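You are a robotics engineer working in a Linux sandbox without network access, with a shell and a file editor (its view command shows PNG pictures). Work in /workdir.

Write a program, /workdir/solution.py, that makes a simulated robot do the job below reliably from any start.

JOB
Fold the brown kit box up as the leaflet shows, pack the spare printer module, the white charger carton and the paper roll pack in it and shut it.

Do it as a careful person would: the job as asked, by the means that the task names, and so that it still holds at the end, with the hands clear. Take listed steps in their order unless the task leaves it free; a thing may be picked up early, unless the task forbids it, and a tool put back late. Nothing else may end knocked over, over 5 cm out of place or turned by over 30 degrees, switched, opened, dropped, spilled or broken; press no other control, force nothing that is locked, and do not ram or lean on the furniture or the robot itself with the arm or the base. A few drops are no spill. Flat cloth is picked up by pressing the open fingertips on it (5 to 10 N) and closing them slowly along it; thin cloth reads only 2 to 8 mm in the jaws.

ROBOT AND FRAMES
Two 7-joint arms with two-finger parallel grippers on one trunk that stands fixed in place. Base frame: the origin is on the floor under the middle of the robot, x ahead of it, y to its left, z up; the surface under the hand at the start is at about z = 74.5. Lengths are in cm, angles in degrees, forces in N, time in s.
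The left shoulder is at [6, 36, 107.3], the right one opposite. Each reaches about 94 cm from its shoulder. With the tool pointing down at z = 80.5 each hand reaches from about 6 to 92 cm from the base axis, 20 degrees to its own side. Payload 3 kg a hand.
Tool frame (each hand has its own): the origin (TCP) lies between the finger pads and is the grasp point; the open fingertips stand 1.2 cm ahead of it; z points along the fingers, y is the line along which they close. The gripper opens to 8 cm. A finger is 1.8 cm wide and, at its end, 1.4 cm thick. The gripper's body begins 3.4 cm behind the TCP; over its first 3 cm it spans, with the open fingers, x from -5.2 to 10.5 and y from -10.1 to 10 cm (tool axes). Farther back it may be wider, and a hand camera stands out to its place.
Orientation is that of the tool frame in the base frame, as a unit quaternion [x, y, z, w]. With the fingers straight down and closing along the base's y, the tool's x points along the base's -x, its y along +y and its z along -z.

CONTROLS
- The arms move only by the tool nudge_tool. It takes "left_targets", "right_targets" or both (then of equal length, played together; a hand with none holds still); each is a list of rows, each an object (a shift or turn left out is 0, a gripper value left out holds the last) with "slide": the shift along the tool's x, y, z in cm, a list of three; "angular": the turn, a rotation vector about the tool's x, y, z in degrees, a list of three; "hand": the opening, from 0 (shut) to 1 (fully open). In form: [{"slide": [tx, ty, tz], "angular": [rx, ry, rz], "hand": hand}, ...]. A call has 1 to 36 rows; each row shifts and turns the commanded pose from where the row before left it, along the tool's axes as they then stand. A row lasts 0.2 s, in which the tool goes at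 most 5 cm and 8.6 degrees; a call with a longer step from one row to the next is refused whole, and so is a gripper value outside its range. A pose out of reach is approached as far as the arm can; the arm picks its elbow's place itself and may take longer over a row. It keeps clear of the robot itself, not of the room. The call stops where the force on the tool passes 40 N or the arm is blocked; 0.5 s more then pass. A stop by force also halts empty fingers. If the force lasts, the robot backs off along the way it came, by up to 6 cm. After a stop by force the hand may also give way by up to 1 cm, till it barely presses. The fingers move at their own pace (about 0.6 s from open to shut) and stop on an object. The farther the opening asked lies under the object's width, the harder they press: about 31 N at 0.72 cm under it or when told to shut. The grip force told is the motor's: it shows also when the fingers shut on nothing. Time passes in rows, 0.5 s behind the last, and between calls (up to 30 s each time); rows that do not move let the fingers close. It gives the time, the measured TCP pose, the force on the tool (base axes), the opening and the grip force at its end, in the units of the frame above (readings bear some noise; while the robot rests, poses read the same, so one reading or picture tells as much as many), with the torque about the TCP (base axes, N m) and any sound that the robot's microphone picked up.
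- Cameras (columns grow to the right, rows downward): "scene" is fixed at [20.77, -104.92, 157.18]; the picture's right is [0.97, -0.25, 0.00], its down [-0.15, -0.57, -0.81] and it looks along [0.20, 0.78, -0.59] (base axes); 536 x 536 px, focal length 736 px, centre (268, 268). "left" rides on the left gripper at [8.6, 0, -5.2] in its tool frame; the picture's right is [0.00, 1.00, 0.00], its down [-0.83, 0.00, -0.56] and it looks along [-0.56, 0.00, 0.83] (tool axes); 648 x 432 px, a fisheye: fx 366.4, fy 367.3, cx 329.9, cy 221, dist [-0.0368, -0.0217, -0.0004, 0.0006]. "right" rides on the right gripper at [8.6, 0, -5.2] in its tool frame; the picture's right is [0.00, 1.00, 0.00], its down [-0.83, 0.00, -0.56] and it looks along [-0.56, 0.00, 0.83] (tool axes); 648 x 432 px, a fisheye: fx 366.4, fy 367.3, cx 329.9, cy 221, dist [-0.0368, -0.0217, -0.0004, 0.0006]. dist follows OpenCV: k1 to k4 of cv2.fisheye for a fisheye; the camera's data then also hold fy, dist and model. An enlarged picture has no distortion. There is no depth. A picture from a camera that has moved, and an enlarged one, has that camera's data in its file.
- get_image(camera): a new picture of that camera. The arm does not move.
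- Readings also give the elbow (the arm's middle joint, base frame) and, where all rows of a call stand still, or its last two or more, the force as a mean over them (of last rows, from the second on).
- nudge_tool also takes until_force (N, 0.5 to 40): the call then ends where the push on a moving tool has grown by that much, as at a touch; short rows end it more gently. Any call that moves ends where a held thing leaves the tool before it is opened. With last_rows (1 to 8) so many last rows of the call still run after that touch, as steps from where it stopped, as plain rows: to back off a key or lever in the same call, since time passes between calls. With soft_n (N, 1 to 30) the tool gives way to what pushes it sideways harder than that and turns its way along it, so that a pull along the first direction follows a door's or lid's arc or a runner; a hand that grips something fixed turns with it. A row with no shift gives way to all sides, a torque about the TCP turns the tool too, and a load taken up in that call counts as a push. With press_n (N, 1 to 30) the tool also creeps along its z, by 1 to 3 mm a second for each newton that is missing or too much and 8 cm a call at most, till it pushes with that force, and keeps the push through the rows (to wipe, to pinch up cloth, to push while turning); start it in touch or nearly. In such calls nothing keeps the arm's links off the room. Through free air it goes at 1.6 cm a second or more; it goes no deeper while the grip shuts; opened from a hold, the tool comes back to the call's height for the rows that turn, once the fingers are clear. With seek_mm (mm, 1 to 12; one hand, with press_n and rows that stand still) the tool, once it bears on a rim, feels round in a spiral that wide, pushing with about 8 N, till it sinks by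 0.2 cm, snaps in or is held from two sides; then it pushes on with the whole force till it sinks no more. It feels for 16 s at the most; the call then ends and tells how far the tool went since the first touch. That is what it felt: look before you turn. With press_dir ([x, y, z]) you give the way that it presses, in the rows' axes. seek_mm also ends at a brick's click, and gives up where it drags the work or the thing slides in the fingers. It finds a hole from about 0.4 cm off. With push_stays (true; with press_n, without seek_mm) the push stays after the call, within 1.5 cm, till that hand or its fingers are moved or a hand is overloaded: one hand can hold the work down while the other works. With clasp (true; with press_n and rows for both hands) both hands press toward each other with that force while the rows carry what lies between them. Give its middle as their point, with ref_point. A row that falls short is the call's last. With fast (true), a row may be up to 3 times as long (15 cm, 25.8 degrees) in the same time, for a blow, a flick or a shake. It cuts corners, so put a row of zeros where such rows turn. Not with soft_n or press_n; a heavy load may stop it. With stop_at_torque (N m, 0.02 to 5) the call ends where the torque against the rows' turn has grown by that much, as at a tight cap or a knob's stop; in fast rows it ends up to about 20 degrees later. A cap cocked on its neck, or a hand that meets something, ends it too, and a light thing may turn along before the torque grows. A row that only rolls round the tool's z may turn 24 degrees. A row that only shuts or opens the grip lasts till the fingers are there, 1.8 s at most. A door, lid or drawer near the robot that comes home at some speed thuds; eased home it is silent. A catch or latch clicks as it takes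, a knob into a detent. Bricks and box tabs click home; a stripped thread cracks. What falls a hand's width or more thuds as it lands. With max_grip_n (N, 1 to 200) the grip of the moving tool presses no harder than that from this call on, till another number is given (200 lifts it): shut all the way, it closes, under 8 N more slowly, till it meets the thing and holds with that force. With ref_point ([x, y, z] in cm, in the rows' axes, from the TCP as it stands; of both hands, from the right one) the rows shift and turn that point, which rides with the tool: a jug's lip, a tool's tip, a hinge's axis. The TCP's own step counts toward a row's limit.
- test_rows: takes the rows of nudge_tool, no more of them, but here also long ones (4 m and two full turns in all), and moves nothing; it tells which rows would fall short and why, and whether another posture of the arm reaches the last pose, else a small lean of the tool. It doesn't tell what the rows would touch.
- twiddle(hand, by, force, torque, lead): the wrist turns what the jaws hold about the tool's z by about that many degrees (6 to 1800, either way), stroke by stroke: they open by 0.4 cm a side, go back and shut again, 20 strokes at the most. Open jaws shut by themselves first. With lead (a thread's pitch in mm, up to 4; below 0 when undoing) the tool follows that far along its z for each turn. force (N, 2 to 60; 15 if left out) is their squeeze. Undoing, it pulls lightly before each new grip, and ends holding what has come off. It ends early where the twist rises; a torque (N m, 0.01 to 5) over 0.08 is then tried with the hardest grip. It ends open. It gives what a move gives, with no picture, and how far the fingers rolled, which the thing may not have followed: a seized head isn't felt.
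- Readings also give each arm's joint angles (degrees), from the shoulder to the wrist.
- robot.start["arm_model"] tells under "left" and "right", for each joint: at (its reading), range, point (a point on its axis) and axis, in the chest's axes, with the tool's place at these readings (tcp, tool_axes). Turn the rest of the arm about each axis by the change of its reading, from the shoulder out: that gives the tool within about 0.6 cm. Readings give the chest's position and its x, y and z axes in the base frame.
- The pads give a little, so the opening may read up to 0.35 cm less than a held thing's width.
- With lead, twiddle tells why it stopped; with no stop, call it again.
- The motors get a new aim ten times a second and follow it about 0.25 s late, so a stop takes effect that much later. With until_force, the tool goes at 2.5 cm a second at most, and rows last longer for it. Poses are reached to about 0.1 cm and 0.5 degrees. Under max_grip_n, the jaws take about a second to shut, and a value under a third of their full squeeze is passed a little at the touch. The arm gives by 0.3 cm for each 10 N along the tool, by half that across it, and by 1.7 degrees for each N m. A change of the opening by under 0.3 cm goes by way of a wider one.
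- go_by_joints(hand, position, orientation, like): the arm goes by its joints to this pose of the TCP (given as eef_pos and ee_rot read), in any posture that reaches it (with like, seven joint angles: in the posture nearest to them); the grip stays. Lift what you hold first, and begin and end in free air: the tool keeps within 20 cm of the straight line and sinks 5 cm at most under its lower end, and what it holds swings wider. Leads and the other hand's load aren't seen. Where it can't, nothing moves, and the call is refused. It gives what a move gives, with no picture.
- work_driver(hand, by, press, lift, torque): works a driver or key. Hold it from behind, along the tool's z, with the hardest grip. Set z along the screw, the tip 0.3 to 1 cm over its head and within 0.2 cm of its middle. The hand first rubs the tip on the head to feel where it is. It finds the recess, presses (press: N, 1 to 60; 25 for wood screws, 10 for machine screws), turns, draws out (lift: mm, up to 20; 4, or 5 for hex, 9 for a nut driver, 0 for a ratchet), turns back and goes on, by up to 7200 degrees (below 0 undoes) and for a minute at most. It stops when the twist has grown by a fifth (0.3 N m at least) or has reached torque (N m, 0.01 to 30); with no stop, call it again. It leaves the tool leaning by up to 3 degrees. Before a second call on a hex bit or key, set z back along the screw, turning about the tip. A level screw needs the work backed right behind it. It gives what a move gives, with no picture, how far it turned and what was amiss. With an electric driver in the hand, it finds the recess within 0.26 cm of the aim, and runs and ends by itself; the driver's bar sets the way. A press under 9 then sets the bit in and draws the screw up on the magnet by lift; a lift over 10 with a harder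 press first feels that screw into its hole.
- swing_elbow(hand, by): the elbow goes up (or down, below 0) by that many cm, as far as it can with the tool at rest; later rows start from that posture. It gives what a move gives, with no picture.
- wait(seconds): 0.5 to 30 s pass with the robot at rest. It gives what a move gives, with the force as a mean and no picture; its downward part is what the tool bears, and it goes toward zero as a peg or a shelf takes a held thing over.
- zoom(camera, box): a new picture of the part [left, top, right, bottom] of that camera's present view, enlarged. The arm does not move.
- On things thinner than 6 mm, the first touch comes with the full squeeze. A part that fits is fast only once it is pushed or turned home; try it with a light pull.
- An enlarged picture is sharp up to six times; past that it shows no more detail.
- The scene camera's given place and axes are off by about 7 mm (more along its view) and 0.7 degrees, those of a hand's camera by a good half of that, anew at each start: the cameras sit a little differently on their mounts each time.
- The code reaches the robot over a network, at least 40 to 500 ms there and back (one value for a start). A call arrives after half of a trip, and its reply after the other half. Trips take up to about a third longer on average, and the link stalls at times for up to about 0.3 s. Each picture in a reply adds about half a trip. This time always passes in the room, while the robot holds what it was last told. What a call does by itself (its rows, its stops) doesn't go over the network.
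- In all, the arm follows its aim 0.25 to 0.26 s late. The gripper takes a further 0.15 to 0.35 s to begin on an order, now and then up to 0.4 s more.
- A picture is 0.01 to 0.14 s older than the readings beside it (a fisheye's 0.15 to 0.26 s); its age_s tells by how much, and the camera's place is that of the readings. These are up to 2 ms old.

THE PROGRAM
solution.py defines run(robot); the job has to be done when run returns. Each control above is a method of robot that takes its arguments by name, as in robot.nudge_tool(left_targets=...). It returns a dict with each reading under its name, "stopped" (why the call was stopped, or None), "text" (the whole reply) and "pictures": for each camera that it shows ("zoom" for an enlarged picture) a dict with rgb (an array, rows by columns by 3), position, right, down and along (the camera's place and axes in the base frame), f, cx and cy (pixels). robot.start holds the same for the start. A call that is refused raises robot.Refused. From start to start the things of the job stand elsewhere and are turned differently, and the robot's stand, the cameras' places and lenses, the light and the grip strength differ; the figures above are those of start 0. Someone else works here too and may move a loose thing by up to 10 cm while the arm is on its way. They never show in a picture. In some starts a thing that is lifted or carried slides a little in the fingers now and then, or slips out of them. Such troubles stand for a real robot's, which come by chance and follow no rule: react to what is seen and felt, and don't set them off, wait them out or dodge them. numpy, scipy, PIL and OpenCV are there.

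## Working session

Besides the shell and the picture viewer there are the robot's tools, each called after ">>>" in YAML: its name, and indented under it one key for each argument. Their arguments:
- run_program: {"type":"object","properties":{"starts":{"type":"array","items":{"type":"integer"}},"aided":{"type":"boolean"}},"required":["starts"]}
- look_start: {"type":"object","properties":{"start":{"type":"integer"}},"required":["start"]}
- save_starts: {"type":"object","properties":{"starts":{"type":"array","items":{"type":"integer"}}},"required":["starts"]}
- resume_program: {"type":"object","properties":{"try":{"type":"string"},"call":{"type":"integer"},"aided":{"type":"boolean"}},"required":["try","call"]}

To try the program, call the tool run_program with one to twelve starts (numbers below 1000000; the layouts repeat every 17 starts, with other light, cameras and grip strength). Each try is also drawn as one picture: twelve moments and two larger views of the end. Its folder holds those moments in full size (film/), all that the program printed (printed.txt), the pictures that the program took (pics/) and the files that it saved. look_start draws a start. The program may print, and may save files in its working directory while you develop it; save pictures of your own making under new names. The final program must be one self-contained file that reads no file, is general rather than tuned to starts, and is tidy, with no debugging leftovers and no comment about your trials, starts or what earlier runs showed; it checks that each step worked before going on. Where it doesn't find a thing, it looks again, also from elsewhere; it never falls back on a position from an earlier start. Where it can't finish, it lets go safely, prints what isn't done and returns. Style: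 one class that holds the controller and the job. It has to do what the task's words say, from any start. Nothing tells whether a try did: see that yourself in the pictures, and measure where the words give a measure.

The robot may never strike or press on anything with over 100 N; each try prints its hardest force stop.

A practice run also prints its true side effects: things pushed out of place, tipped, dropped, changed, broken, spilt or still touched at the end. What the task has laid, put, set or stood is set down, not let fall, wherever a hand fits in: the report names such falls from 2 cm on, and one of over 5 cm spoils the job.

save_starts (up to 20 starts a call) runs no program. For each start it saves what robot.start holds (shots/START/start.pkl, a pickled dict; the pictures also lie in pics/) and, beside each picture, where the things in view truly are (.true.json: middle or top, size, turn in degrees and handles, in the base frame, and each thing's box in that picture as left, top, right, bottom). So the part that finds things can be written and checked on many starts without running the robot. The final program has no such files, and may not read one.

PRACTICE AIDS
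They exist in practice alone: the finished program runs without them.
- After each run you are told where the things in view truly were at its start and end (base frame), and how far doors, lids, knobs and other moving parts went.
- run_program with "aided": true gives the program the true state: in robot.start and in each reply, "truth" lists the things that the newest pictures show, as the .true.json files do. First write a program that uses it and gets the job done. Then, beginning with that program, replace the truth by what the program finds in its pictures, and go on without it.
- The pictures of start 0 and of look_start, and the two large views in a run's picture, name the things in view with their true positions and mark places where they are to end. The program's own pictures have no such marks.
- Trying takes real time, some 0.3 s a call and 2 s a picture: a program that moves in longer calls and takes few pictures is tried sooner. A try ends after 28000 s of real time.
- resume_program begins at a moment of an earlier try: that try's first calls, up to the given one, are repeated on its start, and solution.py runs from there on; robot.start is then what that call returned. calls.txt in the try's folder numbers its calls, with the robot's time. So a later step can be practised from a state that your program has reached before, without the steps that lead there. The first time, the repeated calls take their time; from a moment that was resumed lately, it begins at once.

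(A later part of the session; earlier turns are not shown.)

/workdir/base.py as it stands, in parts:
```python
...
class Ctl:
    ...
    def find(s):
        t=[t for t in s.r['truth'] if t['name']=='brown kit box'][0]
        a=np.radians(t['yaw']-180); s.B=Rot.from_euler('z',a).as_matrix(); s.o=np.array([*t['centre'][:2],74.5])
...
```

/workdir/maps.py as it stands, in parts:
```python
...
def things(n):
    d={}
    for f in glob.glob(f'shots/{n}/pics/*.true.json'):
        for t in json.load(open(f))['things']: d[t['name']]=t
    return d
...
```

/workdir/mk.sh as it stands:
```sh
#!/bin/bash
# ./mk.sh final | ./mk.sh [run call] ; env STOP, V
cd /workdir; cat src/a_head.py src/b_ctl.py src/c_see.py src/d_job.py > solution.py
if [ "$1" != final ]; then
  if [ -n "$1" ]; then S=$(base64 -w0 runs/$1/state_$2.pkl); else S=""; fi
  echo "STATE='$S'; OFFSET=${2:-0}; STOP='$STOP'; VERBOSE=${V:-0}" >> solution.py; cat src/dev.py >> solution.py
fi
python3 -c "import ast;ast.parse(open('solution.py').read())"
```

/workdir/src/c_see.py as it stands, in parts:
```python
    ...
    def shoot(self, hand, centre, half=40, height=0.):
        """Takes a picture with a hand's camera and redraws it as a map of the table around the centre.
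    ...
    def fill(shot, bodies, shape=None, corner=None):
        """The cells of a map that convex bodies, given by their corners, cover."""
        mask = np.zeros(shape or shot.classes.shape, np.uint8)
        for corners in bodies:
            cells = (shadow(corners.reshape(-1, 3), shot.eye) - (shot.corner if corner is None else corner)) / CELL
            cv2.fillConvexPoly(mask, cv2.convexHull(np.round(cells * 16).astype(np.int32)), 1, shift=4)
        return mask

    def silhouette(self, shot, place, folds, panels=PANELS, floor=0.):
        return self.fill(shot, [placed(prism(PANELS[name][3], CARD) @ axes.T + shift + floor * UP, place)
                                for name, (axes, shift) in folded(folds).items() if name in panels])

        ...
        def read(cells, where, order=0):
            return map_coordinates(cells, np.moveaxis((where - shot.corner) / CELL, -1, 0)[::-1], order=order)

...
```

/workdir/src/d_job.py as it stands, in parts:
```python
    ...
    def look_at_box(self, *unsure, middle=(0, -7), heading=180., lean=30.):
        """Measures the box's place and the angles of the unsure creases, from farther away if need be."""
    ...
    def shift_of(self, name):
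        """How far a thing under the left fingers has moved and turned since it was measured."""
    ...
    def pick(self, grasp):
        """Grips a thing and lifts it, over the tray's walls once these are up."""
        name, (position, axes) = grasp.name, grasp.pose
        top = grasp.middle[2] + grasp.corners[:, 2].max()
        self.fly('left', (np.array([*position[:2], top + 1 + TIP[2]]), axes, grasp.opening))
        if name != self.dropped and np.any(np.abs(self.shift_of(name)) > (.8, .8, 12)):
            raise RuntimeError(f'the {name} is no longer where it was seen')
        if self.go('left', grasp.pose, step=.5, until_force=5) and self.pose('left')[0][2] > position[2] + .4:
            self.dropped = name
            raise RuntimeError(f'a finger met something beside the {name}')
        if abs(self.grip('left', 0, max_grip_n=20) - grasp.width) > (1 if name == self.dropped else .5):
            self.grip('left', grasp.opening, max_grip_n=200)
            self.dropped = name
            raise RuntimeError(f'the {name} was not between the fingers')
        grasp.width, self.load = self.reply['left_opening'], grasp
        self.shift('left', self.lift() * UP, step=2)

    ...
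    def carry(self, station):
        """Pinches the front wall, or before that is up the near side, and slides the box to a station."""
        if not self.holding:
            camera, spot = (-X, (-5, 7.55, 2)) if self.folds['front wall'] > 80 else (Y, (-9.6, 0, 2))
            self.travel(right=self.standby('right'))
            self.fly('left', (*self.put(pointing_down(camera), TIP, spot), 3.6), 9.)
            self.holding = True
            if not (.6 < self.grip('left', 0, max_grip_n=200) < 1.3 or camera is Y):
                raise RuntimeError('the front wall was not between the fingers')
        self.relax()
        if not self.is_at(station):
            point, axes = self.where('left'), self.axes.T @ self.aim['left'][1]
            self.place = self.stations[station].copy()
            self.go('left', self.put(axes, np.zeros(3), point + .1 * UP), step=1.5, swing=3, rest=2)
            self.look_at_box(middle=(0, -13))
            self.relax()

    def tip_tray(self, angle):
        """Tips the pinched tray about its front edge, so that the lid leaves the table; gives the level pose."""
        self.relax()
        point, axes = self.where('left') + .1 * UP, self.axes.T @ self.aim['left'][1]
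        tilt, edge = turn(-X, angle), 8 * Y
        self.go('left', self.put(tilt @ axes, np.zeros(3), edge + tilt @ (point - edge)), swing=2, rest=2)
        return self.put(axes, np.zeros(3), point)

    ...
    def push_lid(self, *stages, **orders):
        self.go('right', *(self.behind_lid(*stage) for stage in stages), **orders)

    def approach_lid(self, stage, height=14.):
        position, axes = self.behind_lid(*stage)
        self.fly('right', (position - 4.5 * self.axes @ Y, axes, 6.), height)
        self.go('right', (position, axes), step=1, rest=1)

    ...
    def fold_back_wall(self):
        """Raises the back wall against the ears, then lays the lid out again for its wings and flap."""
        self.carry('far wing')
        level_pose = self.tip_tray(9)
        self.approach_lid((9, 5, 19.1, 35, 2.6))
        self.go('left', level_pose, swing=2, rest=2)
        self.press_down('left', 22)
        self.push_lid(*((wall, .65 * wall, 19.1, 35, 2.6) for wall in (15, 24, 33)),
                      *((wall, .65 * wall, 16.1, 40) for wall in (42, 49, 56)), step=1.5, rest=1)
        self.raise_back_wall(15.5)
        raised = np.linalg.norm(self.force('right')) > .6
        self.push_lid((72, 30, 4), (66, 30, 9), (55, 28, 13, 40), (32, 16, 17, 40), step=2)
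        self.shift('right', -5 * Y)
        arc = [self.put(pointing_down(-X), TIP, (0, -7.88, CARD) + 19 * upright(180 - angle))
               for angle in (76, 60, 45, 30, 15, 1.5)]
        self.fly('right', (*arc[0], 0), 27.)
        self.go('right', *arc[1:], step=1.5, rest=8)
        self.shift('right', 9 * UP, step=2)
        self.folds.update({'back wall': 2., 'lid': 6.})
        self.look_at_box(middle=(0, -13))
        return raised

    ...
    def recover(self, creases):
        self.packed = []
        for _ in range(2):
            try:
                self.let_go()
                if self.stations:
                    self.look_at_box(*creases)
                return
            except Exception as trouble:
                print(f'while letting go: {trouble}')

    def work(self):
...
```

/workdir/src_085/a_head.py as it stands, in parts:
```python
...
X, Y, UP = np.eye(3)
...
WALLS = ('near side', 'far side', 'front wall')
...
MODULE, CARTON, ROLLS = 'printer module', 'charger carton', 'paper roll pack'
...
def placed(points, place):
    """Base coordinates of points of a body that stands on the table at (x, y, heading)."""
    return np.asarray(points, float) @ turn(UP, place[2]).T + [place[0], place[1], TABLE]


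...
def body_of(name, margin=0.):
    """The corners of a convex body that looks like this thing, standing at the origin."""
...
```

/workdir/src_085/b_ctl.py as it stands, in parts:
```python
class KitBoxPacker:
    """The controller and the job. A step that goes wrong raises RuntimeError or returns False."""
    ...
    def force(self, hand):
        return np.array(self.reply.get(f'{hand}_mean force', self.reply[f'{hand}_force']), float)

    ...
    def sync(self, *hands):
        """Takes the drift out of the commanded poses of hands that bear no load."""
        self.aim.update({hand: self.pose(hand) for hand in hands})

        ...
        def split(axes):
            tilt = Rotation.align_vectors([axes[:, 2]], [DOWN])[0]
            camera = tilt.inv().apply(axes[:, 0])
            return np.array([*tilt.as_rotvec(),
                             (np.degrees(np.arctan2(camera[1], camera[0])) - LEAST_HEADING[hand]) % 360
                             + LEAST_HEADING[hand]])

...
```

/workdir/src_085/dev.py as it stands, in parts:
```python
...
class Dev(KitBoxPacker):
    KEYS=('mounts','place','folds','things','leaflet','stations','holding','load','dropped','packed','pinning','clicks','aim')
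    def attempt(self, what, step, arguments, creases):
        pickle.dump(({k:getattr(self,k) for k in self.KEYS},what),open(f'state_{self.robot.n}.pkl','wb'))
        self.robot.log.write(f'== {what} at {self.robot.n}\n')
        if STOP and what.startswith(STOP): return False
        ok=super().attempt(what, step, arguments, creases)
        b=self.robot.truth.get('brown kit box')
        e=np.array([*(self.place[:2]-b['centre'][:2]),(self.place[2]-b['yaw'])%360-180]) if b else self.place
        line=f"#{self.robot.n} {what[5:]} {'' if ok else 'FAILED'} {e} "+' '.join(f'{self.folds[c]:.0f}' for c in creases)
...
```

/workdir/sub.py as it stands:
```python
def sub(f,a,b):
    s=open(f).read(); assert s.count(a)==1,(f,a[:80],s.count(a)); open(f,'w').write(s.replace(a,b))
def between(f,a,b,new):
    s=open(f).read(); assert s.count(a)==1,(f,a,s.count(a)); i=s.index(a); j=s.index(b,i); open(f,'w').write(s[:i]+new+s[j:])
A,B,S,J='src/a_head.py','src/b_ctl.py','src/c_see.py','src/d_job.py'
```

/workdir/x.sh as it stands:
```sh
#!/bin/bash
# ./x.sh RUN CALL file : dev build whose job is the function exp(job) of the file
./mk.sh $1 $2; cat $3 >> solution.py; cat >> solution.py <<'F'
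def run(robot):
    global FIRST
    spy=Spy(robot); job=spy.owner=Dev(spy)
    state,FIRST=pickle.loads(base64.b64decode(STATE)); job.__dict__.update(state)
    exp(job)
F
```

```bash
cd /workdir && for d in runs/086_start5[1-7] runs/078_start4[3-9] runs/077_start3[6-9]; do echo $d $(awk '/== fold the back wall/{f=1} /== fold the far wing/{f=0} f' $d/log.txt | grep "approach_lid\|push_lid\|raise_back" | sed -n '3,7p' | sed -e 's/ \(fw\|iw\|lfe\|rfe\|ls\|rs\|wt\|lbe\|rbe\)=-\?[0-9]*//g; s/^#[0-9]* [0-9]* [^ ]* //; s/ o[0-9.]* box\[[^]]*\] -\?[0-9]*//; s/r\[[^]]*\] //; s/  */ /g; s/$/ |/'); done; awk '/== fold the back wall/{f=1} /== fold the far wing/{f=0} f' runs/086_start55/log.txt | sed -e 's/ \(fw\|iw\|lfe\|rfe\|ls\|rs\|wt\)=-\?[0-9]*//g' | grep -v "shoot:" | cut -c1-170 | sed -n 4,14p
```

```text
runs/086_start51 F[ 0.4 -0.3 0. ] bw=-2 | F[ 1.6 -1.3 -0.4] bw=-2 l=12 lf=2 | F[-0.2 0.2 -0.9] bw=77 l=6 lf=1 | F[-3.1 -3.2 1.8] bw=90 l=16 lf=1 | F[-2. -2.7 1.2] bw=90 l=27 lf=1 |
runs/086_start52 F[ 0. -0.3 0. ] bw=-2 | F[ 0.3 -0.5 -1. ] bw=-2 l=13 lf=2 | F[ 0.9 -1.2 0.3] bw=76 l=8 lf=1 | F[-2.4 -4. 1.4] bw=90 l=16 lf=1 | F[-1.5 -2.6 1. ] bw=90 l=26 lf=1 |
runs/086_start53 F[-0.5 0.1 0.3] bw=-2 | F[-0.2 -0.9 -0.5] bw=-2 l=26 lf=2 | F[-0.7 -0.9 -0.3] bw=70 l=21 lf=1 | F[-0.3 -1.5 1.1] bw=90 l=20 lf=1 | F[-1.5 -2.4 0.9] bw=90 l=27 lf=1 |
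runs/086_start54 F[-0. 1.6 -0.2] bw=-2 | F[ 0.2 -0.6 -0.2] bw=-2 l=14 lf=2 | F[-1.5 -1.6 0. ] bw=76 l=8 lf=1 | F[-1.8 -4.1 1.9] bw=90 l=16 lf=1 | F[-1.6 -2.8 1.3] bw=90 l=25 lf=1 |
runs/086_start55 F[ 0.3 -1. 0.5] bw=-2 | F[ 0.2 -1.2 -0.8] bw=-2 l=13 lf=2 | F[-0.7 -1.1 -0.3] bw=78 l=8 lf=1 | F[-2.3 -3.3 1.2] bw=90 l=16 lf=1 | F[-2. -2.4 1.2] bw=90 l=27 lf=1 |
runs/086_start56 F[ 0.1 -1. -0.2] bw=-2 | F[-0.2 -0.9 -0.9] bw=-2 l=18 lf=2 | F[ 0.1 -1.1 0.5] bw=75 l=12 lf=1 | F[-2.6 -3.5 1.1] bw=90 l=20 lf=1 | F[-2.3 -3.2 1.3] bw=90 l=28 lf=1 |
runs/086_start57 F[-0.4 -1.9 0.1] bw=-2 | F[-0.2 -0.7 -0.2] bw=-2 l=23 lf=2 | F[-0.6 -1.6 -0.2] bw=71 l=17 lf=1 | F[-1.6 -2.3 0.7] bw=90 l=20 lf=1 | F[-1.9 -2.7 1.3] bw=90 l=27 lf=1 |
runs/078_start43 F[ 0.4 -0.4 1.1] bw=-2 | F[-0.3 -0.9 0.4] bw=-2 l=15 lf=2 | F[-0.6 -0.8 -0.2] bw=75 l=11 lf=1 | F[-2.5 -3.1 0.6] bw=90 l=18 lf=1 | F[-2. -3. 1.4] bw=90 l=27 lf=1 |
runs/078_start44 F[-0.6 -0.3 -0.2] bw=-2 | F[ 1. -0.5 0.4] bw=-2 l=16 lf=2 | F[ 0.2 -0.1 1.1] bw=74 l=11 lf=1 | F[-1. -2. 0.5] bw=90 l=16 lf=1 | F[-2.4 -3.2 1.6] bw=90 l=24 lf=1 |
runs/078_start45 F[-0. 0.3 0.1] bw=-2 | F[ 0. -1.1 0.2] bw=-2 l=14 lf=2 | F[-0.7 -0.3 -0.2] bw=75 l=9 lf=1 | F[-2.8 -4. 1.6] bw=90 l=15 lf=1 | F[-1.7 -2.8 1.5] bw=90 l=26 lf=1 |
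runs/078_start46 F[ 0.5 -0.4 -0.1] bw=-2 | F[-0.4 -0.3 -0.1] bw=-2 l=15 lf=2 | F[-0.3 -0.7 -0.2] bw=74 l=10 lf=1 | F[-3.3 -3.7 1.1] bw=90 l=16 lf=1 | F[-2.2 -3.3 1.6] bw=90 l=28 lf=1 |
runs/078_start47 F[ 0.1 -0.1 0.7] bw=-2 | F[-0.6 -1.3 0. ] bw=-2 l=17 lf=2 | F[-0.1 -1.6 -0.6] bw=72 l=12 lf=1 | F[-0.9 -2. -0.1] bw=90 l=12 lf=1 | F[-2.3 -3.2 1.6] bw=90 l=25 lf=1 |
runs/078_start48 F[ 0.2 -0.3 -0.5] bw=-2 l=1 | F[ 0.2 -0.4 -0.6] bw=-2 l=16 lf=2 | F[-0.7 -1. 0.7] bw=76 l=10 lf=1 | F[-3.2 -3.8 1.7] bw=90 l=17 lf=1 | F[-2.1 -2.5 1.6] bw=90 l=29 lf=1 |
runs/078_start49 F[-0. -0.7 -1.4] bw=-2 | F[ 0.6 -1.1 0.4] bw=-2 l=12 lf=2 | F[-0.3 -0.6 0.7] bw=77 l=6 lf=1 | F[-2.6 -3.5 0.6] bw=90 l=15 lf=1 | F[-1.9 -2.9 1.6] bw=91 l=27 lf=1 |
runs/077_start36 F[ 0.5 -0.4 0.4] bw=-2 | F[ 0.3 -1. -0.4] bw=-2 l=20 lf=2 | F[-0.1 -0.1 1. ] bw=71 l=16 lf=1 | F[-0.7 -1.6 0.5] bw=90 l=17 lf=1 | F[-2.2 -2.9 1.5] bw=90 l=26 lf=1 |
runs/077_start37 F[ 0.2 -1.2 0.1] bw=-2 | F[-0.1 -2.7 0.2] bw=-2 l=17 lf=2 | F[-0.3 -1.7 0.4] bw=76 l=12 lf=1 | F[-3.9 -3.1 -0.3] bw=90 l=18 lf=1 | F[-2.1 -2.8 1.5] bw=90 l=28 lf=1 |
runs/077_start38 F[-0.9 -0.6 0.1] bw=-2 | F[ 0.3 -0.5 -0.7] bw=-2 l=14 lf=2 | F[-0.5 -0.7 0.2] bw=75 l=8 lf=1 | F[-2.8 -3.6 2.5] bw=90 l=16 lf=1 | F[-1.6 -2.8 1. ] bw=90 l=24 lf=1 |
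runs/077_start39 F[ 0. -1.2 -0.2] bw=-2 | F[ 0.2 0.2 -0.2] bw=-2 | F[-0.1 -0.5 0.1] bw=-2 | F[ 0.3 0.2 -0.3] bw=-2 | F[-0.4 -0.8 0.3] bw=-2 l=12 lf=2 |
#172 421 carry:1281<fold_back_wall:1322 l[-5.    7.66  3.02] F[ 0.2 -0.5  2.3] o0.93 box[-0.1 -0.   0.1] 0 lbe=86 rbe=87
#173 423 look:742<look_at_box:753 r[  2.08 -12.78  28.96] F[-0.4  0.3 -0.1] o7.99 box[-0.1 -0.   0.1] 0 lbe=86 rbe=87
   locate True [42.92 -7.95 -5.27] share 1.00 ns=90 nbe=85 nfe=90 fs=90 fbe=85 ffe=89
#175 425 relax:1260<carry:1283 l[-4.96  7.6   3.02] F[-0.2 -0.1  0.1] o0.93 box[-0.  -0.1  0.2] 0 lbe=86 rbe=87
#176 427 tip_tray:1290<fold_back_wall:1323 l[-5.02  8.12  3.21] F[-0.1 -0.1 -0.8] o0.93 box[-0.   0.2  1.5] 0 bw=-2 lbe=86 rbe=87
#177 432 approach_lid:1307<fold_back_wall:1324 r[  2.98 -36.16   4.4 ] F[-0.5  0.1 -0.1] o6.02 box[-0.   0.2  1.5] 0 bw=-2 lbe=86 rbe=87
#178 433 approach_lid:1307<fold_back_wall:1324 r[  2.96 -35.9    3.77] F[-0.2 -0.   0.7] o6.02 box[-0.   0.2  1.5] 0 bw=-2 lbe=86 rbe=87
#179 435 approach_lid:1308<fold_back_wall:1324 r[  3.   -31.36   3.85] F[ 0.3 -1.   0.5] o6.02 box[-0.   0.2  1.5] 0 bw=-2 lbe=86 rbe=87
#180 437 fold_back_wall:1325<attempt:1529 l[-5.08  7.68  3.13] F[0.4 0.9 0.2] o0.93 box[-0.   0.1  0.3] 0 bw=-2 lbe=86 l=6 lf=1 rbe=87
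#181 439 press_down:373<fold_back_wall:1326 l[-5.06  7.65  3.  ] F[-3.7  5.  19.5] o0.93 box[-0.   0.1  0.2] 0 bw=-2 lbe=86 l=7 lf=1 rbe=87
#182 444 push_lid:1303<fold_back_wall:1327 r[  3.   -11.47  21.69] F[ 0.2 -1.2 -0.8] o5.99 box[-0.   0.   0.2] 0 bw=-2 lbe=86 l=13 lf=2 rbe=89
```

```bash
cd /workdir && python3 - <<'E'
import glob,re
rows=[]
for d in sorted(glob.glob('runs/07[3-8]_start*')+glob.glob('runs/086*')):
    t=open(d+'/log.txt').read()
    if '== fold the back wall' not in t: continue
    t=t[t.index('== fold the back wall'):]; t=t[:t.find('== fold the far wing')]
    L=t.split('\n')
    tip=[l for l in L if 'tip_tray' in l and 'relax' not in l]; ap=[l for l in L if 'approach_lid' in l]; pu=[l for l in L if 'push_lid' in l]; ra=[l for l in L if 'raise_back' in l]
    if not ra: continue
    g=lambda l,k:[float(x) for x in re.search(k+r'\[([^]]*)\]',l)[1].split()]
    a=lambda l,k:int((re.search(' '+k+r'=(-?\d+)',l) or [0,0])[1])
    rows.append((a(pu[0],'l'),d.split('start')[1],g(tip[0],' l')[1:],g(ap[0],'box')[1:],g(ap[-1],' r')[1:],g(ap[-1],' F')[1],'carry' if any('carry:' in l.split()[2].split('<')[0] for l in L if l.startswith('#')) else '',g(ra[-1],' F')))
for r in sorted(rows): print(*r)
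E
```

```text
12 32 [8.03, 3.36] [0.0, 1.4] [-31.37, 4.08] -1.7 carry [-1.8, -2.6, 1.5]
12 33 [8.1, 3.3] [0.2, 1.4] [-31.51, 3.79] -1.3 carry [-1.6, -2.7, 1.2]
12 39 [8.07, 3.2] [0.2, 1.6] [-31.82, 3.47] 0.2 carry [-2.0, -3.4, 1.4]
12 40 [8.23, 3.12] [0.3, 1.4] [-31.4, 3.78] -0.1 carry [-2.0, -2.9, 1.2]
12 41 [8.01, 3.31] [0.2, 1.4] [-31.55, 3.82] 0.6 carry [-1.8, -3.0, 1.6]
12 49 [8.14, 3.28] [0.1, 1.6] [-31.55, 3.58] -0.7 carry [-1.9, -2.9, 1.6]
12 51 [8.14, 3.32] [0.2, 1.5] [-31.38, 3.83] -0.3 carry [-2.0, -2.7, 1.2]
13 52 [8.11, 3.28] [0.1, 1.4] [-31.5, 3.85] -0.3 carry [-1.5, -2.6, 1.0]
13 55 [8.12, 3.21] [0.2, 1.5] [-31.36, 3.85] -1.0 carry [-2.0, -2.4, 1.2]
14 31 [8.17, 3.17] [0.3, 1.3] [-31.78, 3.63] -0.3 carry [-1.7, -3.2, 1.5]
14 35 [7.91, 3.42] [-0.0, 1.5] [-31.59, 3.64] -1.2 carry [-2.3, -2.6, 1.5]
14 38 [8.25, 3.2] [0.3, 1.5] [-31.58, 3.59] -0.6 carry [-1.6, -2.8, 1.0]
14 42 [8.13, 3.18] [0.1, 1.3] [-31.4, 3.86] 0.4 carry [-1.8, -2.7, 1.7]
14 45 [8.09, 3.29] [0.2, 1.4] [-31.46, 3.76] 0.3 carry [-1.7, -2.8, 1.5]
14 54 [8.1, 3.31] [0.1, 1.5] [-31.51, 3.77] 1.6 carry [-1.6, -2.8, 1.3]
15 34 [8.03, 3.36] [0.1, 1.6] [-31.51, 3.79] -0.3 carry [-0.3, -2.6, 1.5]
15 43 [8.09, 3.32] [0.2, 1.5] [-31.42, 3.8] -0.4 carry [-2.0, -3.0, 1.4]
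15 46 [7.92, 3.26] [0.1, 1.5] [-31.52, 3.88] -0.4 carry [-2.2, -3.3, 1.6]
15 50 [8.02, 3.11] [0.1, 1.4] [-31.51, 3.73] -0.7 carry [-2.2, -2.7, 1.5]
16 44 [8.13, 3.1] [0.3, 1.4] [-31.58, 3.67] -0.3 carry [-2.4, -3.2, 1.6]
16 48 [7.97, 3.24] [-0.0, 1.4] [-31.43, 3.92] -0.3 carry [-2.1, -2.5, 1.6]
17 37 [7.88, 3.15] [-0.1, 1.3] [-31.42, 3.78] -1.2 carry [-2.1, -2.8, 1.5]
17 47 [8.07, 3.09] [0.2, 1.4] [-31.72, 3.89] -0.1 carry [-2.3, -3.2, 1.6]
18 56 [7.89, 3.36] [-0.1, 1.5] [-31.54, 3.7] -1.0 carry [-2.3, -3.2, 1.3]
20 22 [8.13, 3.3] [0.2, 1.4] [-31.62, 3.52] -1.3 carry [-1.4, -3.2, 1.3]
20 36 [8.1, 3.3] [0.2, 1.5] [-31.52, 3.67] -0.4 carry [-2.2, -2.9, 1.5]
23 57 [7.96, 3.42] [0.1, 1.4] [-31.36, 3.71] -1.9 carry [-1.9, -2.7, 1.3]
26 53 [8.02, 3.3] [-0.0, 1.4] [-31.58, 3.74] 0.1 carry [-1.5, -2.4, 0.9]
54 58 [8.05, 3.1] [0.2, 1.2] [-31.74, 3.98] -11.6 carry [-11.4, -13.2, 9.6]
```

```bash
cd /workdir && cat > t_hov.py <<'E'
import glob,json,sys,pickle,types,numpy as np,cv2
exec(''.join(open(f'src/{f}.py').read() for f in ('a_head','b_ctl','c_see','d_job')))
def load(f):
    p=json.load(open(f[:-4]+'.json')); p={k:(np.array(v) if isinstance(v,list) else v) for k,v in p.items()}; p['rgb']=cv2.imread(f)[...,::-1]; return p
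d='runs/086_start52'; pics=[f for f in sorted(glob.glob(d+'/pics/*.png')) if '/000' not in f]
k=-1
for n,l in enumerate(open(d+'/log.txt'),1):
    k+='shoot:' in l and l[0]=='#'
    if n==366: break
st=pickle.load(open(sorted(glob.glob(d+'/state_*.pkl'),key=lambda f:int(f.split('_')[-1][:-4]))[-1],'rb'))[0]
J=KitBoxPacker.__new__(KitBoxPacker); J.__dict__.update(st); J.reply={'left_opening':8}; p=load(pics[k]); J.place=np.array([50.05,-1.8,-3.5])
J.robot=types.SimpleNamespace(get_image=lambda camera:{'pictures':{'left':p}})
J.things[MODULE]=pl=np.array([47.99,10.42,14.75]); print(J.shift_of(MODULE))
s=J.shoot('left',pl,16,3.2)
PAL=np.array([(0,0,0),(60,110,40),(90,140,190),(255,255,255),(0,255,0),(255,80,0),(0,255,255),(0,0,255),(90,90,90)],np.uint8)
im=PAL[s.classes].copy()
for m,c in ((J.fill(s,[placed(body_of(MODULE)-3.2*UP,pl)]),(255,0,255)),(J.silhouette(s,J.place,J.folds,WALLS,-3.2),(255,255,0))):
    cv2.drawContours(im,cv2.findContours(m,1,1)[0],-1,c,1)
cv2.imwrite('/tmp/v.png',cv2.hconcat([cv2.imread(pics[k]),cv2.resize(im,(432,432),interpolation=0)]))
E
python3 t_hov.py
```

```text
[ 0.32398515 -1.04089487  1.88292548]
```

View /tmp/v.png

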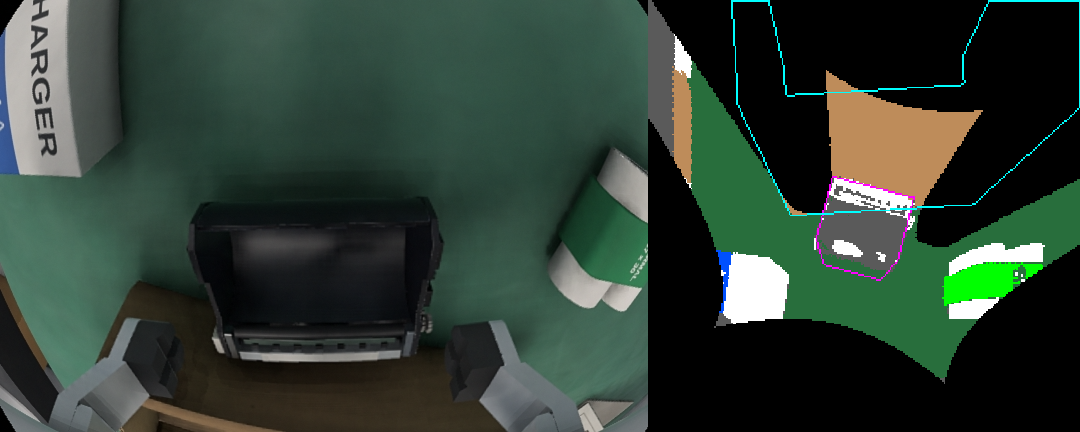

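```bash
cd /workdir && cat > e1.py <<'E'
exec(open('sub.py').read())
sub(J,'''        if name != self.dropped and np.any(np.abs(self.shift_of(name)) > (.8, .8, 12)):
''','''        sure = name == self.dropped or np.linalg.norm(self.things[name][:2] - self.doubted) < .7
        if not sure and np.any(np.abs(self.shift_of(name)) > (.8, .8, 12)):
            self.doubted = self.things[name][:2]
''')
sub(B,'''        self.packed = []''','''        self.doubted = np.zeros(2)  # the place that a thing seemed to have left; if it is seen there again, it has not
        self.packed = []''')
sub('src/dev.py',"'dropped','packed'","'dropped','doubted','packed'")
sub(J,'''        level_pose = self.tip_tray(9)
        self.approach_lid((9, 5, 19.1, 35, 2.6))
''','''        level_pose = self.tip_tray(9.5)
        self.approach_lid((7.5, 3.8, 19.1, 35, 2.6))
''')
sub(J,"((wall, .65 * wall, 19.1, 35, 2.6) for wall in (15, 24, 33))","((wall, .65 * wall, 19.4, 35, 2.6) for wall in (15, 24, 33))")
sub(J,"raised = np.linalg.norm(self.force('right')) > .6","raised = .6 < np.linalg.norm(self.force('right')) < 10")
E
python3 e1.py; grep -h "== fold the back wall" runs/086_start5[378]/log.txt; STOP='fold the far wing' ./mk.sh 086_start58 239
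cat > bw.sh <<'E'
#!/bin/bash
awk '/== fold the back wall/{f=1} /== fold the far wing/{f=0} f' runs/$1*/log.txt | sed -e 's/ \(fw\|iw\|lfe\|rfe\|ls\|rs\|wt\|lbe\|rbe\)=-\?[0-9]*//g; s/:[0-9]*<[^ ]*//' | grep "tip_tray\|approach\|push_lid\|raise_b\|TROUB\|the back wall" | cut -c1-150
E
chmod +x bw.sh
```

```text
== fold the back wall at 222
== fold the back wall at 216
== fold the back wall at 239
```

>>> resume_program:
  try: "086_start58"
  call: 239
  aided: true

```text
start 58: the program ran to its end; ended at 622 s after 30 calls; force stops 0; side effects: none; picture: runs/087_start58/film.png
truly, at the start (base frame, cm): brown kit box middle [55.0, -20.4, 74.6], turned 153.0 degrees; spare printer module middle [61.0, 24.9, 76.1], turned 99.0 degrees; brown kit box inside top [54.9, -20.6, 74.8], turned 153.0 degrees; white charger carton middle [54.7, 6.5, 75.9], turned 115.0 degrees; paper roll pack middle [44.6, 7.9, 76.0], turned 88.0 degrees; brown kit box back wall middle [50.1, -29.7, 74.6], turned to -0.0 degrees (shut 90.0, open 0.0); brown kit box right back ear middle [39.3, -24.0, 74.6], turned to 0.0 degrees (shut 90.0, open 0.0); brown kit box lid middle [45.6, -38.5, 74.6], turned to -0.0 degrees (shut 90.0, open 0.0); brown kit box right lid wing middle [35.5, -33.7, 74.6], turned to 0.0 degrees (shut 90.0, open 0.0); brown kit box right side middle [44.1, -14.8, 74.6], turned to 0.0 degrees (shut 90.0, open 0.0); brown kit box left back ear middle [61.0, -35.3, 74.6], turned to 0.0 degrees (shut 90.0, open 0.0); brown kit box left lid wing middle [55.3, -44.0, 74.6], turned to 0.0 degrees (shut 90.0, open 0.0); brown kit box lid flap middle [41.2, -47.0, 74.6], turned to 0.0 degrees (shut 90.0, open 0.0); brown kit box left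 side middle [65.8, -26.0, 74.6], turned to 0.0 degrees (shut 90.0, open 0.0); brown kit box front wall middle [59.8, -11.1, 74.6], turned to -0.0 degrees (shut 90.0, open 0.0); brown kit box right front ear middle [48.9, -5.5, 74.6], turned to -0.0 degrees (shut 90.0, open 0.0)
truly, at the end (base frame, cm): brown kit box middle [44.0, -8.1, 74.6], turned 175.0 degrees; spare printer module middle [61.0, 24.9, 76.1], turned 99.0 degrees; brown kit box inside top [44.0, -8.3, 74.8], turned 175.0 degrees; white charger carton middle [55.1, 15.0, 75.9], turned -180.0 degrees; paper roll pack middle [44.7, 15.9, 76.0], turned 90.0 degrees; brown kit box lid flap middle [41.3, -37.7, 77.9], turned to 0.4 degrees (shut 90.0, open 0.0); brown kit box lid middle [42.2, -28.4, 76.3], turned to 5.3 degrees (shut 90.0, open 0.0); brown kit box left lid wing middle [53.3, -29.7, 76.3], turned to 0.1 degrees (shut 90.0, open 0.0); brown kit box right lid wing middle [31.0, -27.7, 76.3], turned to -0.0 degrees (shut 90.0, open 0.0); brown kit box wall top middle [44.7, -0.6, 79.8], turned to 83.2 degrees (shut 90.0, open 0.0); long card divider middle [54.8, -75.5, 77.0], turned 0.0 degrees; brown kit box front wall middle [44.7, -0.2, 77.2], turned to 89.5 degrees (shut 90.0, open 0.0); brown kit box right front ear middle [38.0, 0.0, 77.2], turned to 89.6 degrees (shut 90.0, open 0.0); brown kit box back wall middle [43.1, -18.6, 74.8], turned to 4.3 degrees (shut 90.0, open 0.0); brown kit box inner wall middle [44.6, -1.0, 77.3], turned to 95.9 degrees (shut 90.0, open 0.0); brown kit box left back ear middle [50.1, -16.5, 77.2], turned to 86.3 degrees (shut 90.0, open 0.0)
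truly, parts that move: brown kit box back wall turns from 90 (shut) to 0 (open) degrees: -0 at the start, -1.6 to 90.5 on the way, 4.3 at the end; brown kit box right back ear turns from 90 (shut) to 0 (open) degrees: 0 at the start, -49.2 to 152 on the way, 85.7 at the end; brown kit box lid turns from 90 (shut) to 0 (open) degrees: -0 at the start, -0.5 to 27.7 on the way, 5.3 at the end; brown kit box right lid wing turns from 90 (shut) to 0 (open) degrees: 0 at the start, 0 to 0 on the way, -0 at the end; brown kit box right side turns from 90 (shut) to 0 (open) degrees: 0 at the start, -0.8 to 152 on the way, 90.1 at the end; brown kit box left back ear turns from 90 (shut) to 0 (open) degrees: 0 at the start, -36 to 152.9 on the way, 86.3 at the end; brown kit box left lid wing turns from 90 (shut) to 0 (open) degrees: 0 at the start, 0 to 0.1 on the way, 0.1 at the end; brown kit box lid flap turns from 90 (shut) to 0 (open) degrees: 0 at the start, 0 to 2.4 on the way, 0.4 at the end
Not done: fold the far wing; fold the flap; fold the near wing; pack the printer module; pack the charger carton; pack the paper roll pack; shut the lid.
```

```bash
cd /workdir && ./bw.sh 087
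```

```text
== fold the back wall at 239
#245 550 tip_tray l[-4.84  8.13  3.1 ] F[-0.5 -0.3 -0.3] o0.96 box[0.1 0.2 1.4] 0 bw=-2
#246 555 approach_lid r[  2.75 -36.15   3.28] F[-0.3  0.5 -0.1] o6.01 box[0.1 0.2 1.4] 0 bw=-2
#247 556 approach_lid r[  3.14 -36.14   2.81] F[ 0.2 -0.2 -0.6] o6.01 box[0.1 0.2 1.3] 0 bw=-2
#248 558 approach_lid r[  3.23 -31.54   2.84] F[ 0.2 -0.3 -0.3] o6.01 box[0.1 0.2 1.3] 0 bw=-2
#251 568 push_lid r[  3.13 -11.56  21.56] F[-0.2 -2.   0.1] o6.0 box[ 0.1 -0.1  0.2] 0 bw=-2 l=13 lf=2
#252 576 raise_back_wall r[  4.59 -11.7   13.48] F[-0.2 -1.4  0.5] o6.0 box[-0.1 -0.3  0.2] -1 bw=78 l=8 lf=1
#253 583 raise_back_wall r[ 4.72 -8.11  9.39] F[-2.4 -4.1  2. ] o6.06 box[ 0.3 -0.2  0.2] 1 bw=90 l=20 lf=1
#254 586 raise_back_wall r[ 3.05 -7.59  9.56] F[-1.6 -2.7  1.7] o6.03 box[ 0.2 -0.3  0.2] 0 bw=90 l=28 lf=1
#255 590 push_lid r[  3.23 -25.19  15.85] F[ 0.9 -0.9 -0.8] o5.99 box[ 0.2 -0.3  0.2] 0 bw=90 l=10
   #263 the back wall  [ 0.09 -0.02  0.08] 5 3 | bw=3 l=5
```

```bash
cd /workdir && ls runs | tail -3 && grep -n "approach_lid((7.5\|doubted" src/*.py | cut -c1-140 && STOP='fold the far wing' ./mk.sh 086_start53 222
```

```text
086_start57
086_start58
087_start58
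src/b_ctl.py:17:        self.doubted = np.zeros(2)  # the place that a thing seemed to have left; if it is seen there again, it has not
src/d_job.py:184:        sure = name == self.dropped or np.linalg.norm(self.things[name][:2] - self.doubted) < .7
src/d_job.py:186:            self.doubted = self.things[name][:2]
src/d_job.py:597:        self.approach_lid((7.5, 3.8, 19.1, 35, 2.6))
src/dev.py:46:    KEYS=('mounts','place','folds','things','leaflet','stations','holding','load','dropped','doubted','packed','pinning','clic
```

>>> resume_program:
  try: "086_start53"
  call: 222
  aided: true

```text
start 53: the program ran to its end; ended at 564 s after 30 calls; force stops 1, the hardest at 40 N; side effects: none; picture: runs/088_start53/film.png
truly, at the start (base frame, cm): brown kit box middle [48.6, -14.1, 74.6], turned 167.0 degrees; spare printer module middle [54.5, 13.3, 76.1], turned 167.0 degrees; brown kit box inside top [48.6, -14.3, 74.8], turned 167.0 degrees; white charger carton middle [31.6, 4.3, 75.9], turned 112.0 degrees; paper roll pack middle [42.6, 13.5, 76.0], turned -54.0 degrees; brown kit box back wall middle [46.3, -24.3, 74.6], turned to -0.0 degrees (shut 90.0, open 0.0); brown kit box lid middle [44.1, -34.1, 74.6], turned to 0.0 degrees (shut 90.0, open 0.0); brown kit box left back ear middle [58.2, -27.0, 74.6], turned to 0.0 degrees (shut 90.0, open 0.0); brown kit box left lid wing middle [54.9, -36.8, 74.6], turned to 0.0 degrees (shut 90.0, open 0.0); leaflet middle [73.0, -26.8, 87.8], turned -95.0 degrees; brown kit box lid flap middle [42.0, -43.3, 74.6], turned to 0.0 degrees (shut 90.0, open 0.0); brown kit box left side middle [60.5, -16.8, 74.6], turned to 0.0 degrees (shut 90.0, open 0.0); brown kit box right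 lid wing middle [33.2, -31.9, 74.6], turned to 0.0 degrees (shut 90.0, open 0.0); brown kit box right back ear middle [34.4, -21.6, 74.6], turned to 0.0 degrees (shut 90.0, open 0.0); brown kit box inner wall middle [52.2, 1.7, 74.6], turned to -0.0 degrees (shut 90.0, open 0.0); brown kit box right side middle [36.7, -11.4, 74.6], turned to 0.0 degrees (shut 90.0, open 0.0)
truly, at the end (base frame, cm): brown kit box middle [42.9, -8.0, 74.6], turned 175.0 degrees; spare printer module middle [54.9, 15.1, 76.1], turned 180.0 degrees; brown kit box inside top [42.9, -8.2, 74.8], turned 175.0 degrees; white charger carton middle [32.1, 17.1, 75.9], turned -180.0 degrees; paper roll pack middle [43.2, 16.0, 76.0], turned -91.0 degrees; brown kit box lid flap middle [40.4, -37.6, 77.9], turned to 0.5 degrees (shut 90.0, open 0.0); brown kit box lid middle [41.2, -28.3, 76.3], turned to 5.4 degrees (shut 90.0, open 0.0); brown kit box left lid wing middle [52.3, -29.5, 76.3], turned to 0.2 degrees (shut 90.0, open 0.0); brown kit box right lid wing middle [30.0, -27.6, 76.3], turned to 0.1 degrees (shut 90.0, open 0.0); brown kit box wall top middle [43.6, -0.5, 79.8], turned to 82.6 degrees (shut 90.0, open 0.0); brown kit box front wall middle [43.6, -0.1, 77.2], turned to 89.5 degrees (shut 90.0, open 0.0); brown kit box inner wall middle [43.5, -0.8, 77.3], turned to 96.6 degrees (shut 90.0, open 0.0); brown kit box right front ear middle [36.9, 0.1, 77.2], turned to 89.6 degrees (shut 90.0, open 0.0); brown kit box back wall middle [42.0, -18.5, 74.8], turned to 4.3 degrees (shut 90.0, open 0.0); brown kit box left back ear middle [49.0, -16.5, 77.2], turned to 83.8 degrees (shut 90.0, open 0.0); brown kit box left front ear middle [50.3, -1.1, 77.2], turned to 89.6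 degrees (shut 90.0, open 0.0)
truly, parts that move: brown kit box back wall turns from 90 (shut) to 0 (open) degrees: -0 at the start, -1.7 to 90.5 on the way, 4.3 at the end; brown kit box lid turns from 90 (shut) to 0 (open) degrees: 0 at the start, -0.6 to 26.8 on the way, 5.4 at the end; brown kit box left back ear turns from 90 (shut) to 0 (open) degrees: 0 at the start, -53.7 to 149 on the way, 83.8 at the end; brown kit box left lid wing turns from 90 (shut) to 0 (open) degrees: 0 at the start, 0 to 0.2 on the way, 0.2 at the end; brown kit box lid flap turns from 90 (shut) to 0 (open) degrees: 0 at the start, 0 to 2.5 on the way, 0.5 at the end; brown kit box left side turns from 90 (shut) to 0 (open) degrees: 0 at the start, 0 to 153.3 on the way, 89.8 at the end; brown kit box right lid wing turns from 90 (shut) to 0 (open) degrees: 0 at the start, 0 to 0.1 on the way, 0.1 at the end; brown kit box right back ear turns from 90 (shut) to 0 (open) degrees: 0 at the start, -54.5 to 151.6 on the way, 85.4 at the end
Not done: fold the far wing; fold the flap; fold the near wing; pack the printer module; pack the charger carton; pack the paper roll pack; shut the lid.
```

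```bash
cd /workdir && ./bw.sh $(ls runs | tail -1 | cut -c1-3)
```

```text
== fold the back wall at 222
#228 495 tip_tray l[-5.1   8.06  3.3 ] F[-0.  -0.1 -0.1] o0.93 box[-0.2  0.1  1.5] 0 bw=-2 l=-1
#229 500 approach_lid r[  3.26 -36.24   3.45] F[-0.6  0.   0.7] o6.0 box[-0.2  0.1  1.5] 0 bw=-2 l=-1
#230 500 approach_lid r[  3.03 -36.23   2.76] F[-0.3 -0.4  0.9] o6.0 box[-0.2  0.1  1.5] 0 bw=-2 l=-1
#231 502 approach_lid r[  2.93 -31.79   2.77] F[0.1 0.8 0.1] o6.0 box[-0.2  0.1  1.5] 0 bw=-2 l=-1
#234 511 push_lid r[  2.88 -11.74  21.59] F[ 0.3 -0.8 -0.5] o6.0 box[ 0.  -0.1  0.2] 0 bw=-2 l=22 lf=2
#235 519 raise_back_wall r[  4.46 -11.71  13.38] F[ 0.4 -1.   0.8] o6.0 box[-0.1 -0.4  0.2] -1 bw=73 l=15 lf=1
#236 527 raise_back_wall r[ 4.5  -8.46  9.45] F[-0.7 -1.5  1.2] o6.02 box[ 0.2 -0.3  0.2] 0 bw=90 l=19 lf=1
#237 530 raise_back_wall r[ 2.91 -7.72  9.62] F[-1.8 -2.3  1.3] o6.02 box[ 0.2 -0.3  0.2] 0 bw=90 l=27 lf=1
#238 533 push_lid r[  2.92 -25.51  15.77] F[0.1 0.5 0.9] o6.03 box[ 0.2 -0.3  0.1] 0 bw=90 l=10
   #246 the back wall  [0.05 0.2  0.16] 7 0 | bw=3 l=5
```

```bash
cd /workdir && cat > e1.py <<'E'
exec(open('sub.py').read())
sub(J,'''        raised = .6 < np.linalg.norm(self.force('right')) < 10
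        self.push_lid((72, 30, 4)''','''        if np.linalg.norm(self.force('right')) > 10:
            self.push_wall_itself()
        raised = .6 < np.linalg.norm(self.force('right')) < 10
        self.lay_lid_out()
        return raised

    def push_wall_itself(self):
        """Raises the back wall from lower down, where the lid has given way at its crease instead."""
        self.push_lid((60, 35, 4), (30, 60, 5), (30, 60, 1.2), (55, 40, .8), (75, 30, .8), (89, 30, .8), step=.7, rest=10)

    def lay_lid_out(self):
        self.push_lid((72, 30, 4)''')
sub(J,'''        self.look_at_box(middle=(0, -13))
        return raised
''','''        self.look_at_box(middle=(0, -13))
''')
E
python3 e1.py; cat > x2.py <<'E'
def exp(job):
    global FIRST
    job.robot.n=254; job.robot.log.write('== fold the back wall\n')
    job.place=np.array([44.09,-7.85,-5.22]); job.sync('right'); job.sync('left'); p,R=job.aim['left']; job.aim['left']=p+[0,0,-.55],R
    job.push_wall_itself(); job.lay_lid_out()
    FIRST='fold the far wing'; job.work()
E
./x.sh 086_start58 239 x2.py
```

```text
(no output)
```

>>> resume_program:
  try: "086_start58"
  call: 254
  aided: true

```text
start 58: the program ran to its end; ended at 1351 s after 322 calls; force stops 0; side effects: none; picture: runs/089_start58/film.png
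truly, at the start (base frame, cm): brown kit box middle [55.0, -20.4, 74.6], turned 153.0 degrees; spare printer module middle [61.0, 24.9, 76.1], turned 99.0 degrees; brown kit box inside top [54.9, -20.6, 74.8], turned 153.0 degrees; white charger carton middle [54.7, 6.5, 75.9], turned 115.0 degrees; paper roll pack middle [44.6, 7.9, 76.0], turned 88.0 degrees; brown kit box back wall middle [50.1, -29.7, 74.6], turned to -0.0 degrees (shut 90.0, open 0.0); brown kit box right back ear middle [39.3, -24.0, 74.6], turned to 0.0 degrees (shut 90.0, open 0.0); brown kit box lid middle [45.6, -38.5, 74.6], turned to -0.0 degrees (shut 90.0, open 0.0); brown kit box right lid wing middle [35.5, -33.7, 74.6], turned to 0.0 degrees (shut 90.0, open 0.0); brown kit box right side middle [44.1, -14.8, 74.6], turned to 0.0 degrees (shut 90.0, open 0.0); brown kit box left back ear middle [61.0, -35.3, 74.6], turned to 0.0 degrees (shut 90.0, open 0.0); brown kit box left lid wing middle [55.3, -44.0, 74.6], turned to 0.0 degrees (shut 90.0, open 0.0); brown kit box lid flap middle [41.2, -47.0, 74.6], turned to 0.0 degrees (shut 90.0, open 0.0); brown kit box left side middle [65.8, -26.0, 74.6], turned to 0.0 degrees (shut 90.0, open 0.0); brown kit box front wall middle [59.8, -11.1, 74.6], turned to -0.0 degrees (shut 90.0, open 0.0); brown kit box right front ear middle [48.9, -5.5, 74.6], turned to -0.0 degrees (shut 90.0, open 0.0)
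truly, at the end (base frame, cm): brown kit box middle [49.5, -2.3, 74.6], turned 172.0 degrees; spare printer module middle [45.0, -0.5, 76.4], turned 172.0 degrees; brown kit box inside top [49.5, -2.4, 74.8], turned 172.0 degrees; white charger carton middle [48.8, -6.6, 76.2], turned 172.0 degrees; paper roll pack middle [54.9, -1.6, 76.3], turned 82.0 degrees; brown kit box lid flap middle [46.0, -28.3, 83.3], turned to 62.5 degrees (shut 90.0, open 0.0); brown kit box wall top middle [50.6, 5.3, 79.8], turned to 86.9 degrees (shut 90.0, open 0.0); brown kit box right front ear middle [43.9, 6.2, 77.2], turned to 89.6 degrees (shut 90.0, open 0.0); brown kit box front wall middle [50.6, 5.6, 77.2], turned to 89.4 degrees (shut 90.0, open 0.0); brown kit box lid middle [46.9, -21.7, 77.9], turned to 26.4 degrees (shut 90.0, open 0.0); brown kit box inner wall middle [50.5, 4.9, 77.3], turned to 92.3 degrees (shut 90.0, open 0.0); brown kit box left lid wing middle [56.1, -22.4, 79.8], turned to 87.7 degrees (shut 90.0, open 0.0); brown kit box right lid wing middle [38.0, -19.9, 79.8], turned to 94.1 degrees (shut 90.0, open 0.0); brown kit box left front ear middle [57.2, 4.3, 77.2], turned to 89.6 degrees (shut 90.0, open 0.0); long card divider middle [54.8, -75.5, 77.0], turned 0.0 degrees; brown kit box right side middle [40.0, -1.0, 77.2], turned to 89.8 degrees (shut 90.0, open 0.0)
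truly, parts that move: brown kit box back wall turns from 90 (shut) to 0 (open) degrees: -0 at the start, -14.4 to 56.3 on the way, -0 at the end; brown kit box right back ear turns from 90 (shut) to 0 (open) degrees: 0 at the start, 0 to 87.7 on the way, 85.2 at the end; brown kit box lid turns from 90 (shut) to 0 (open) degrees: -0 at the start, -0.5 to 96.7 on the way, 26.4 at the end; brown kit box right lid wing turns from 90 (shut) to 0 (open) degrees: 0 at the start, 0 to 164 on the way, 94.1 at the end; brown kit box right side turns from 90 (shut) to 0 (open) degrees: 0 at the start, 0 to 90.2 on the way, 89.8 at the end; brown kit box left back ear turns from 90 (shut) to 0 (open) degrees: 0 at the start, 0 to 87.5 on the way, 85.7 at the end; brown kit box left lid wing turns from 90 (shut) to 0 (open) degrees: 0 at the start, 0 to 156.2 on the way, 87.7 at the end; brown kit box lid flap turns from 90 (shut) to 0 (open) degrees: 0 at the start, -0.9 to 122.5 on the way, 62.5 at the end
fold the near wing: did not take
pack the charger carton: stopped in row 9 (left hand): the held thing left the tool; the commanded pose is now the measured one
pack the charger carton: the charger carton is no longer where it was seen
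shut the lid: the lid is not seen leaning over the tray
shut the lid: the lid is not seen leaning over the tray
shut the lid: the lid is not seen leaning over the tray
shut the lid: the lid is not seen leaning over the tray
shut the lid: the lid is not seen leaning over the tray
#575 the lid FAILED [0.   0.01 0.15] 6 19 71
Not done: shut the lid.
```

```bash
cd /workdir && R=$(ls runs | tail -1 | cut -c1-3); ./bw.sh $R; awk '/== shut the lid/{f=1} f{if(c++<40)print}' runs/$R*/log.txt | sed -e 's/ \(fw\|iw\|lfe\|rfe\|ls\|rs\|wt\)=-\?[0-9]*//g; s/:[0-9]*<[^ ]*//; s/ o[0-9.]* box\[[^]]*\] -\?[0-9]*//' | grep "push_lid\|lift_lid\|raise_\|TROUB\|locate" | cut -c1-140
```

```text
== fold the back wall
#255 594 push_lid r[ 3.5  -9.63  7.45] F[ -5.1 -28.2  22.3] o6.11 box[0.8 0.4 0.1] 4 bw=56 l=74 lf=-1
#256 598 push_lid r[  2.94 -24.7   15.43] F[-0.3  0.2 -0.3] o6.02 box[0.6 0.3 0.1] 3 bw=56 l=53 lf=-1
   locate True [49.26 -2.01 -7.63] share 1.00 bw=2 l=7 f=66 ns=89 nw=95 nbe=85 nfe=90 fs=88 fbe=84 ffe=89
#451 1011 push_lid r[  2.94 -11.09  19.56] F[ 0.5 -0.5  0.1] lbe=86 llw=88 l=68 lf=63 rbe=85 rlw=94
#452 1016 lift_lid r[  3.28 -11.17  17.34] F[-2.  -0.4  0.6] lbe=86 llw=88 l=90 lf=73 rbe=85 rlw=94
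#453 1023 raise_back_wall r[  4.33 -11.49  11.18] F[ 0.3  0.  -0.1] lbe=86 llw=88 l=36 lf=63 rbe=85 rlw=94
#454 1032 raise_back_wall r[ 4.4  -6.32  9.73] F[-0.8 -1.  -0.2] lbe=86 llw=88 l=25 lf=63 rbe=85 rlw=94
#455 1035 raise_back_wall r[ 3.   -5.77 10.06] F[0.1 0.1 0.1] lbe=86 llw=88 l=25 lf=63 rbe=85 rlw=94
#458 1039 push_lid r[ 3.   -4.88  8.9 ] F[-0.2  0.2  0.2] lbe=86 llw=88 l=25 lf=63 rbe=85 rlw=94
   locate False [49.26 -2.01 -7.63] share 0.66 bw=89 l=60 f=66 ns=89 nw=95 nbe=85 nfe=90 fs=88 fbe=84 ffe=89
   TROUBLE "solution.py", line 1541, in attempt | "solution.py", line 1490, in shut | raise RuntimeError('the lid is not seen leaning over t
   locate True [49.32 -2.12 -7.72] share 1.00 bw=4 l=21 f=69 ns=89 nw=95 nbe=85 nfe=90 fs=88 fbe=84 ffe=89
   locate True [49.36 -2.1  -7.77] share 0.99 bw=4 l=20 f=69 ns=89 nw=95 nbe=85 nfe=90 fs=88 fbe=84 ffe=89
```

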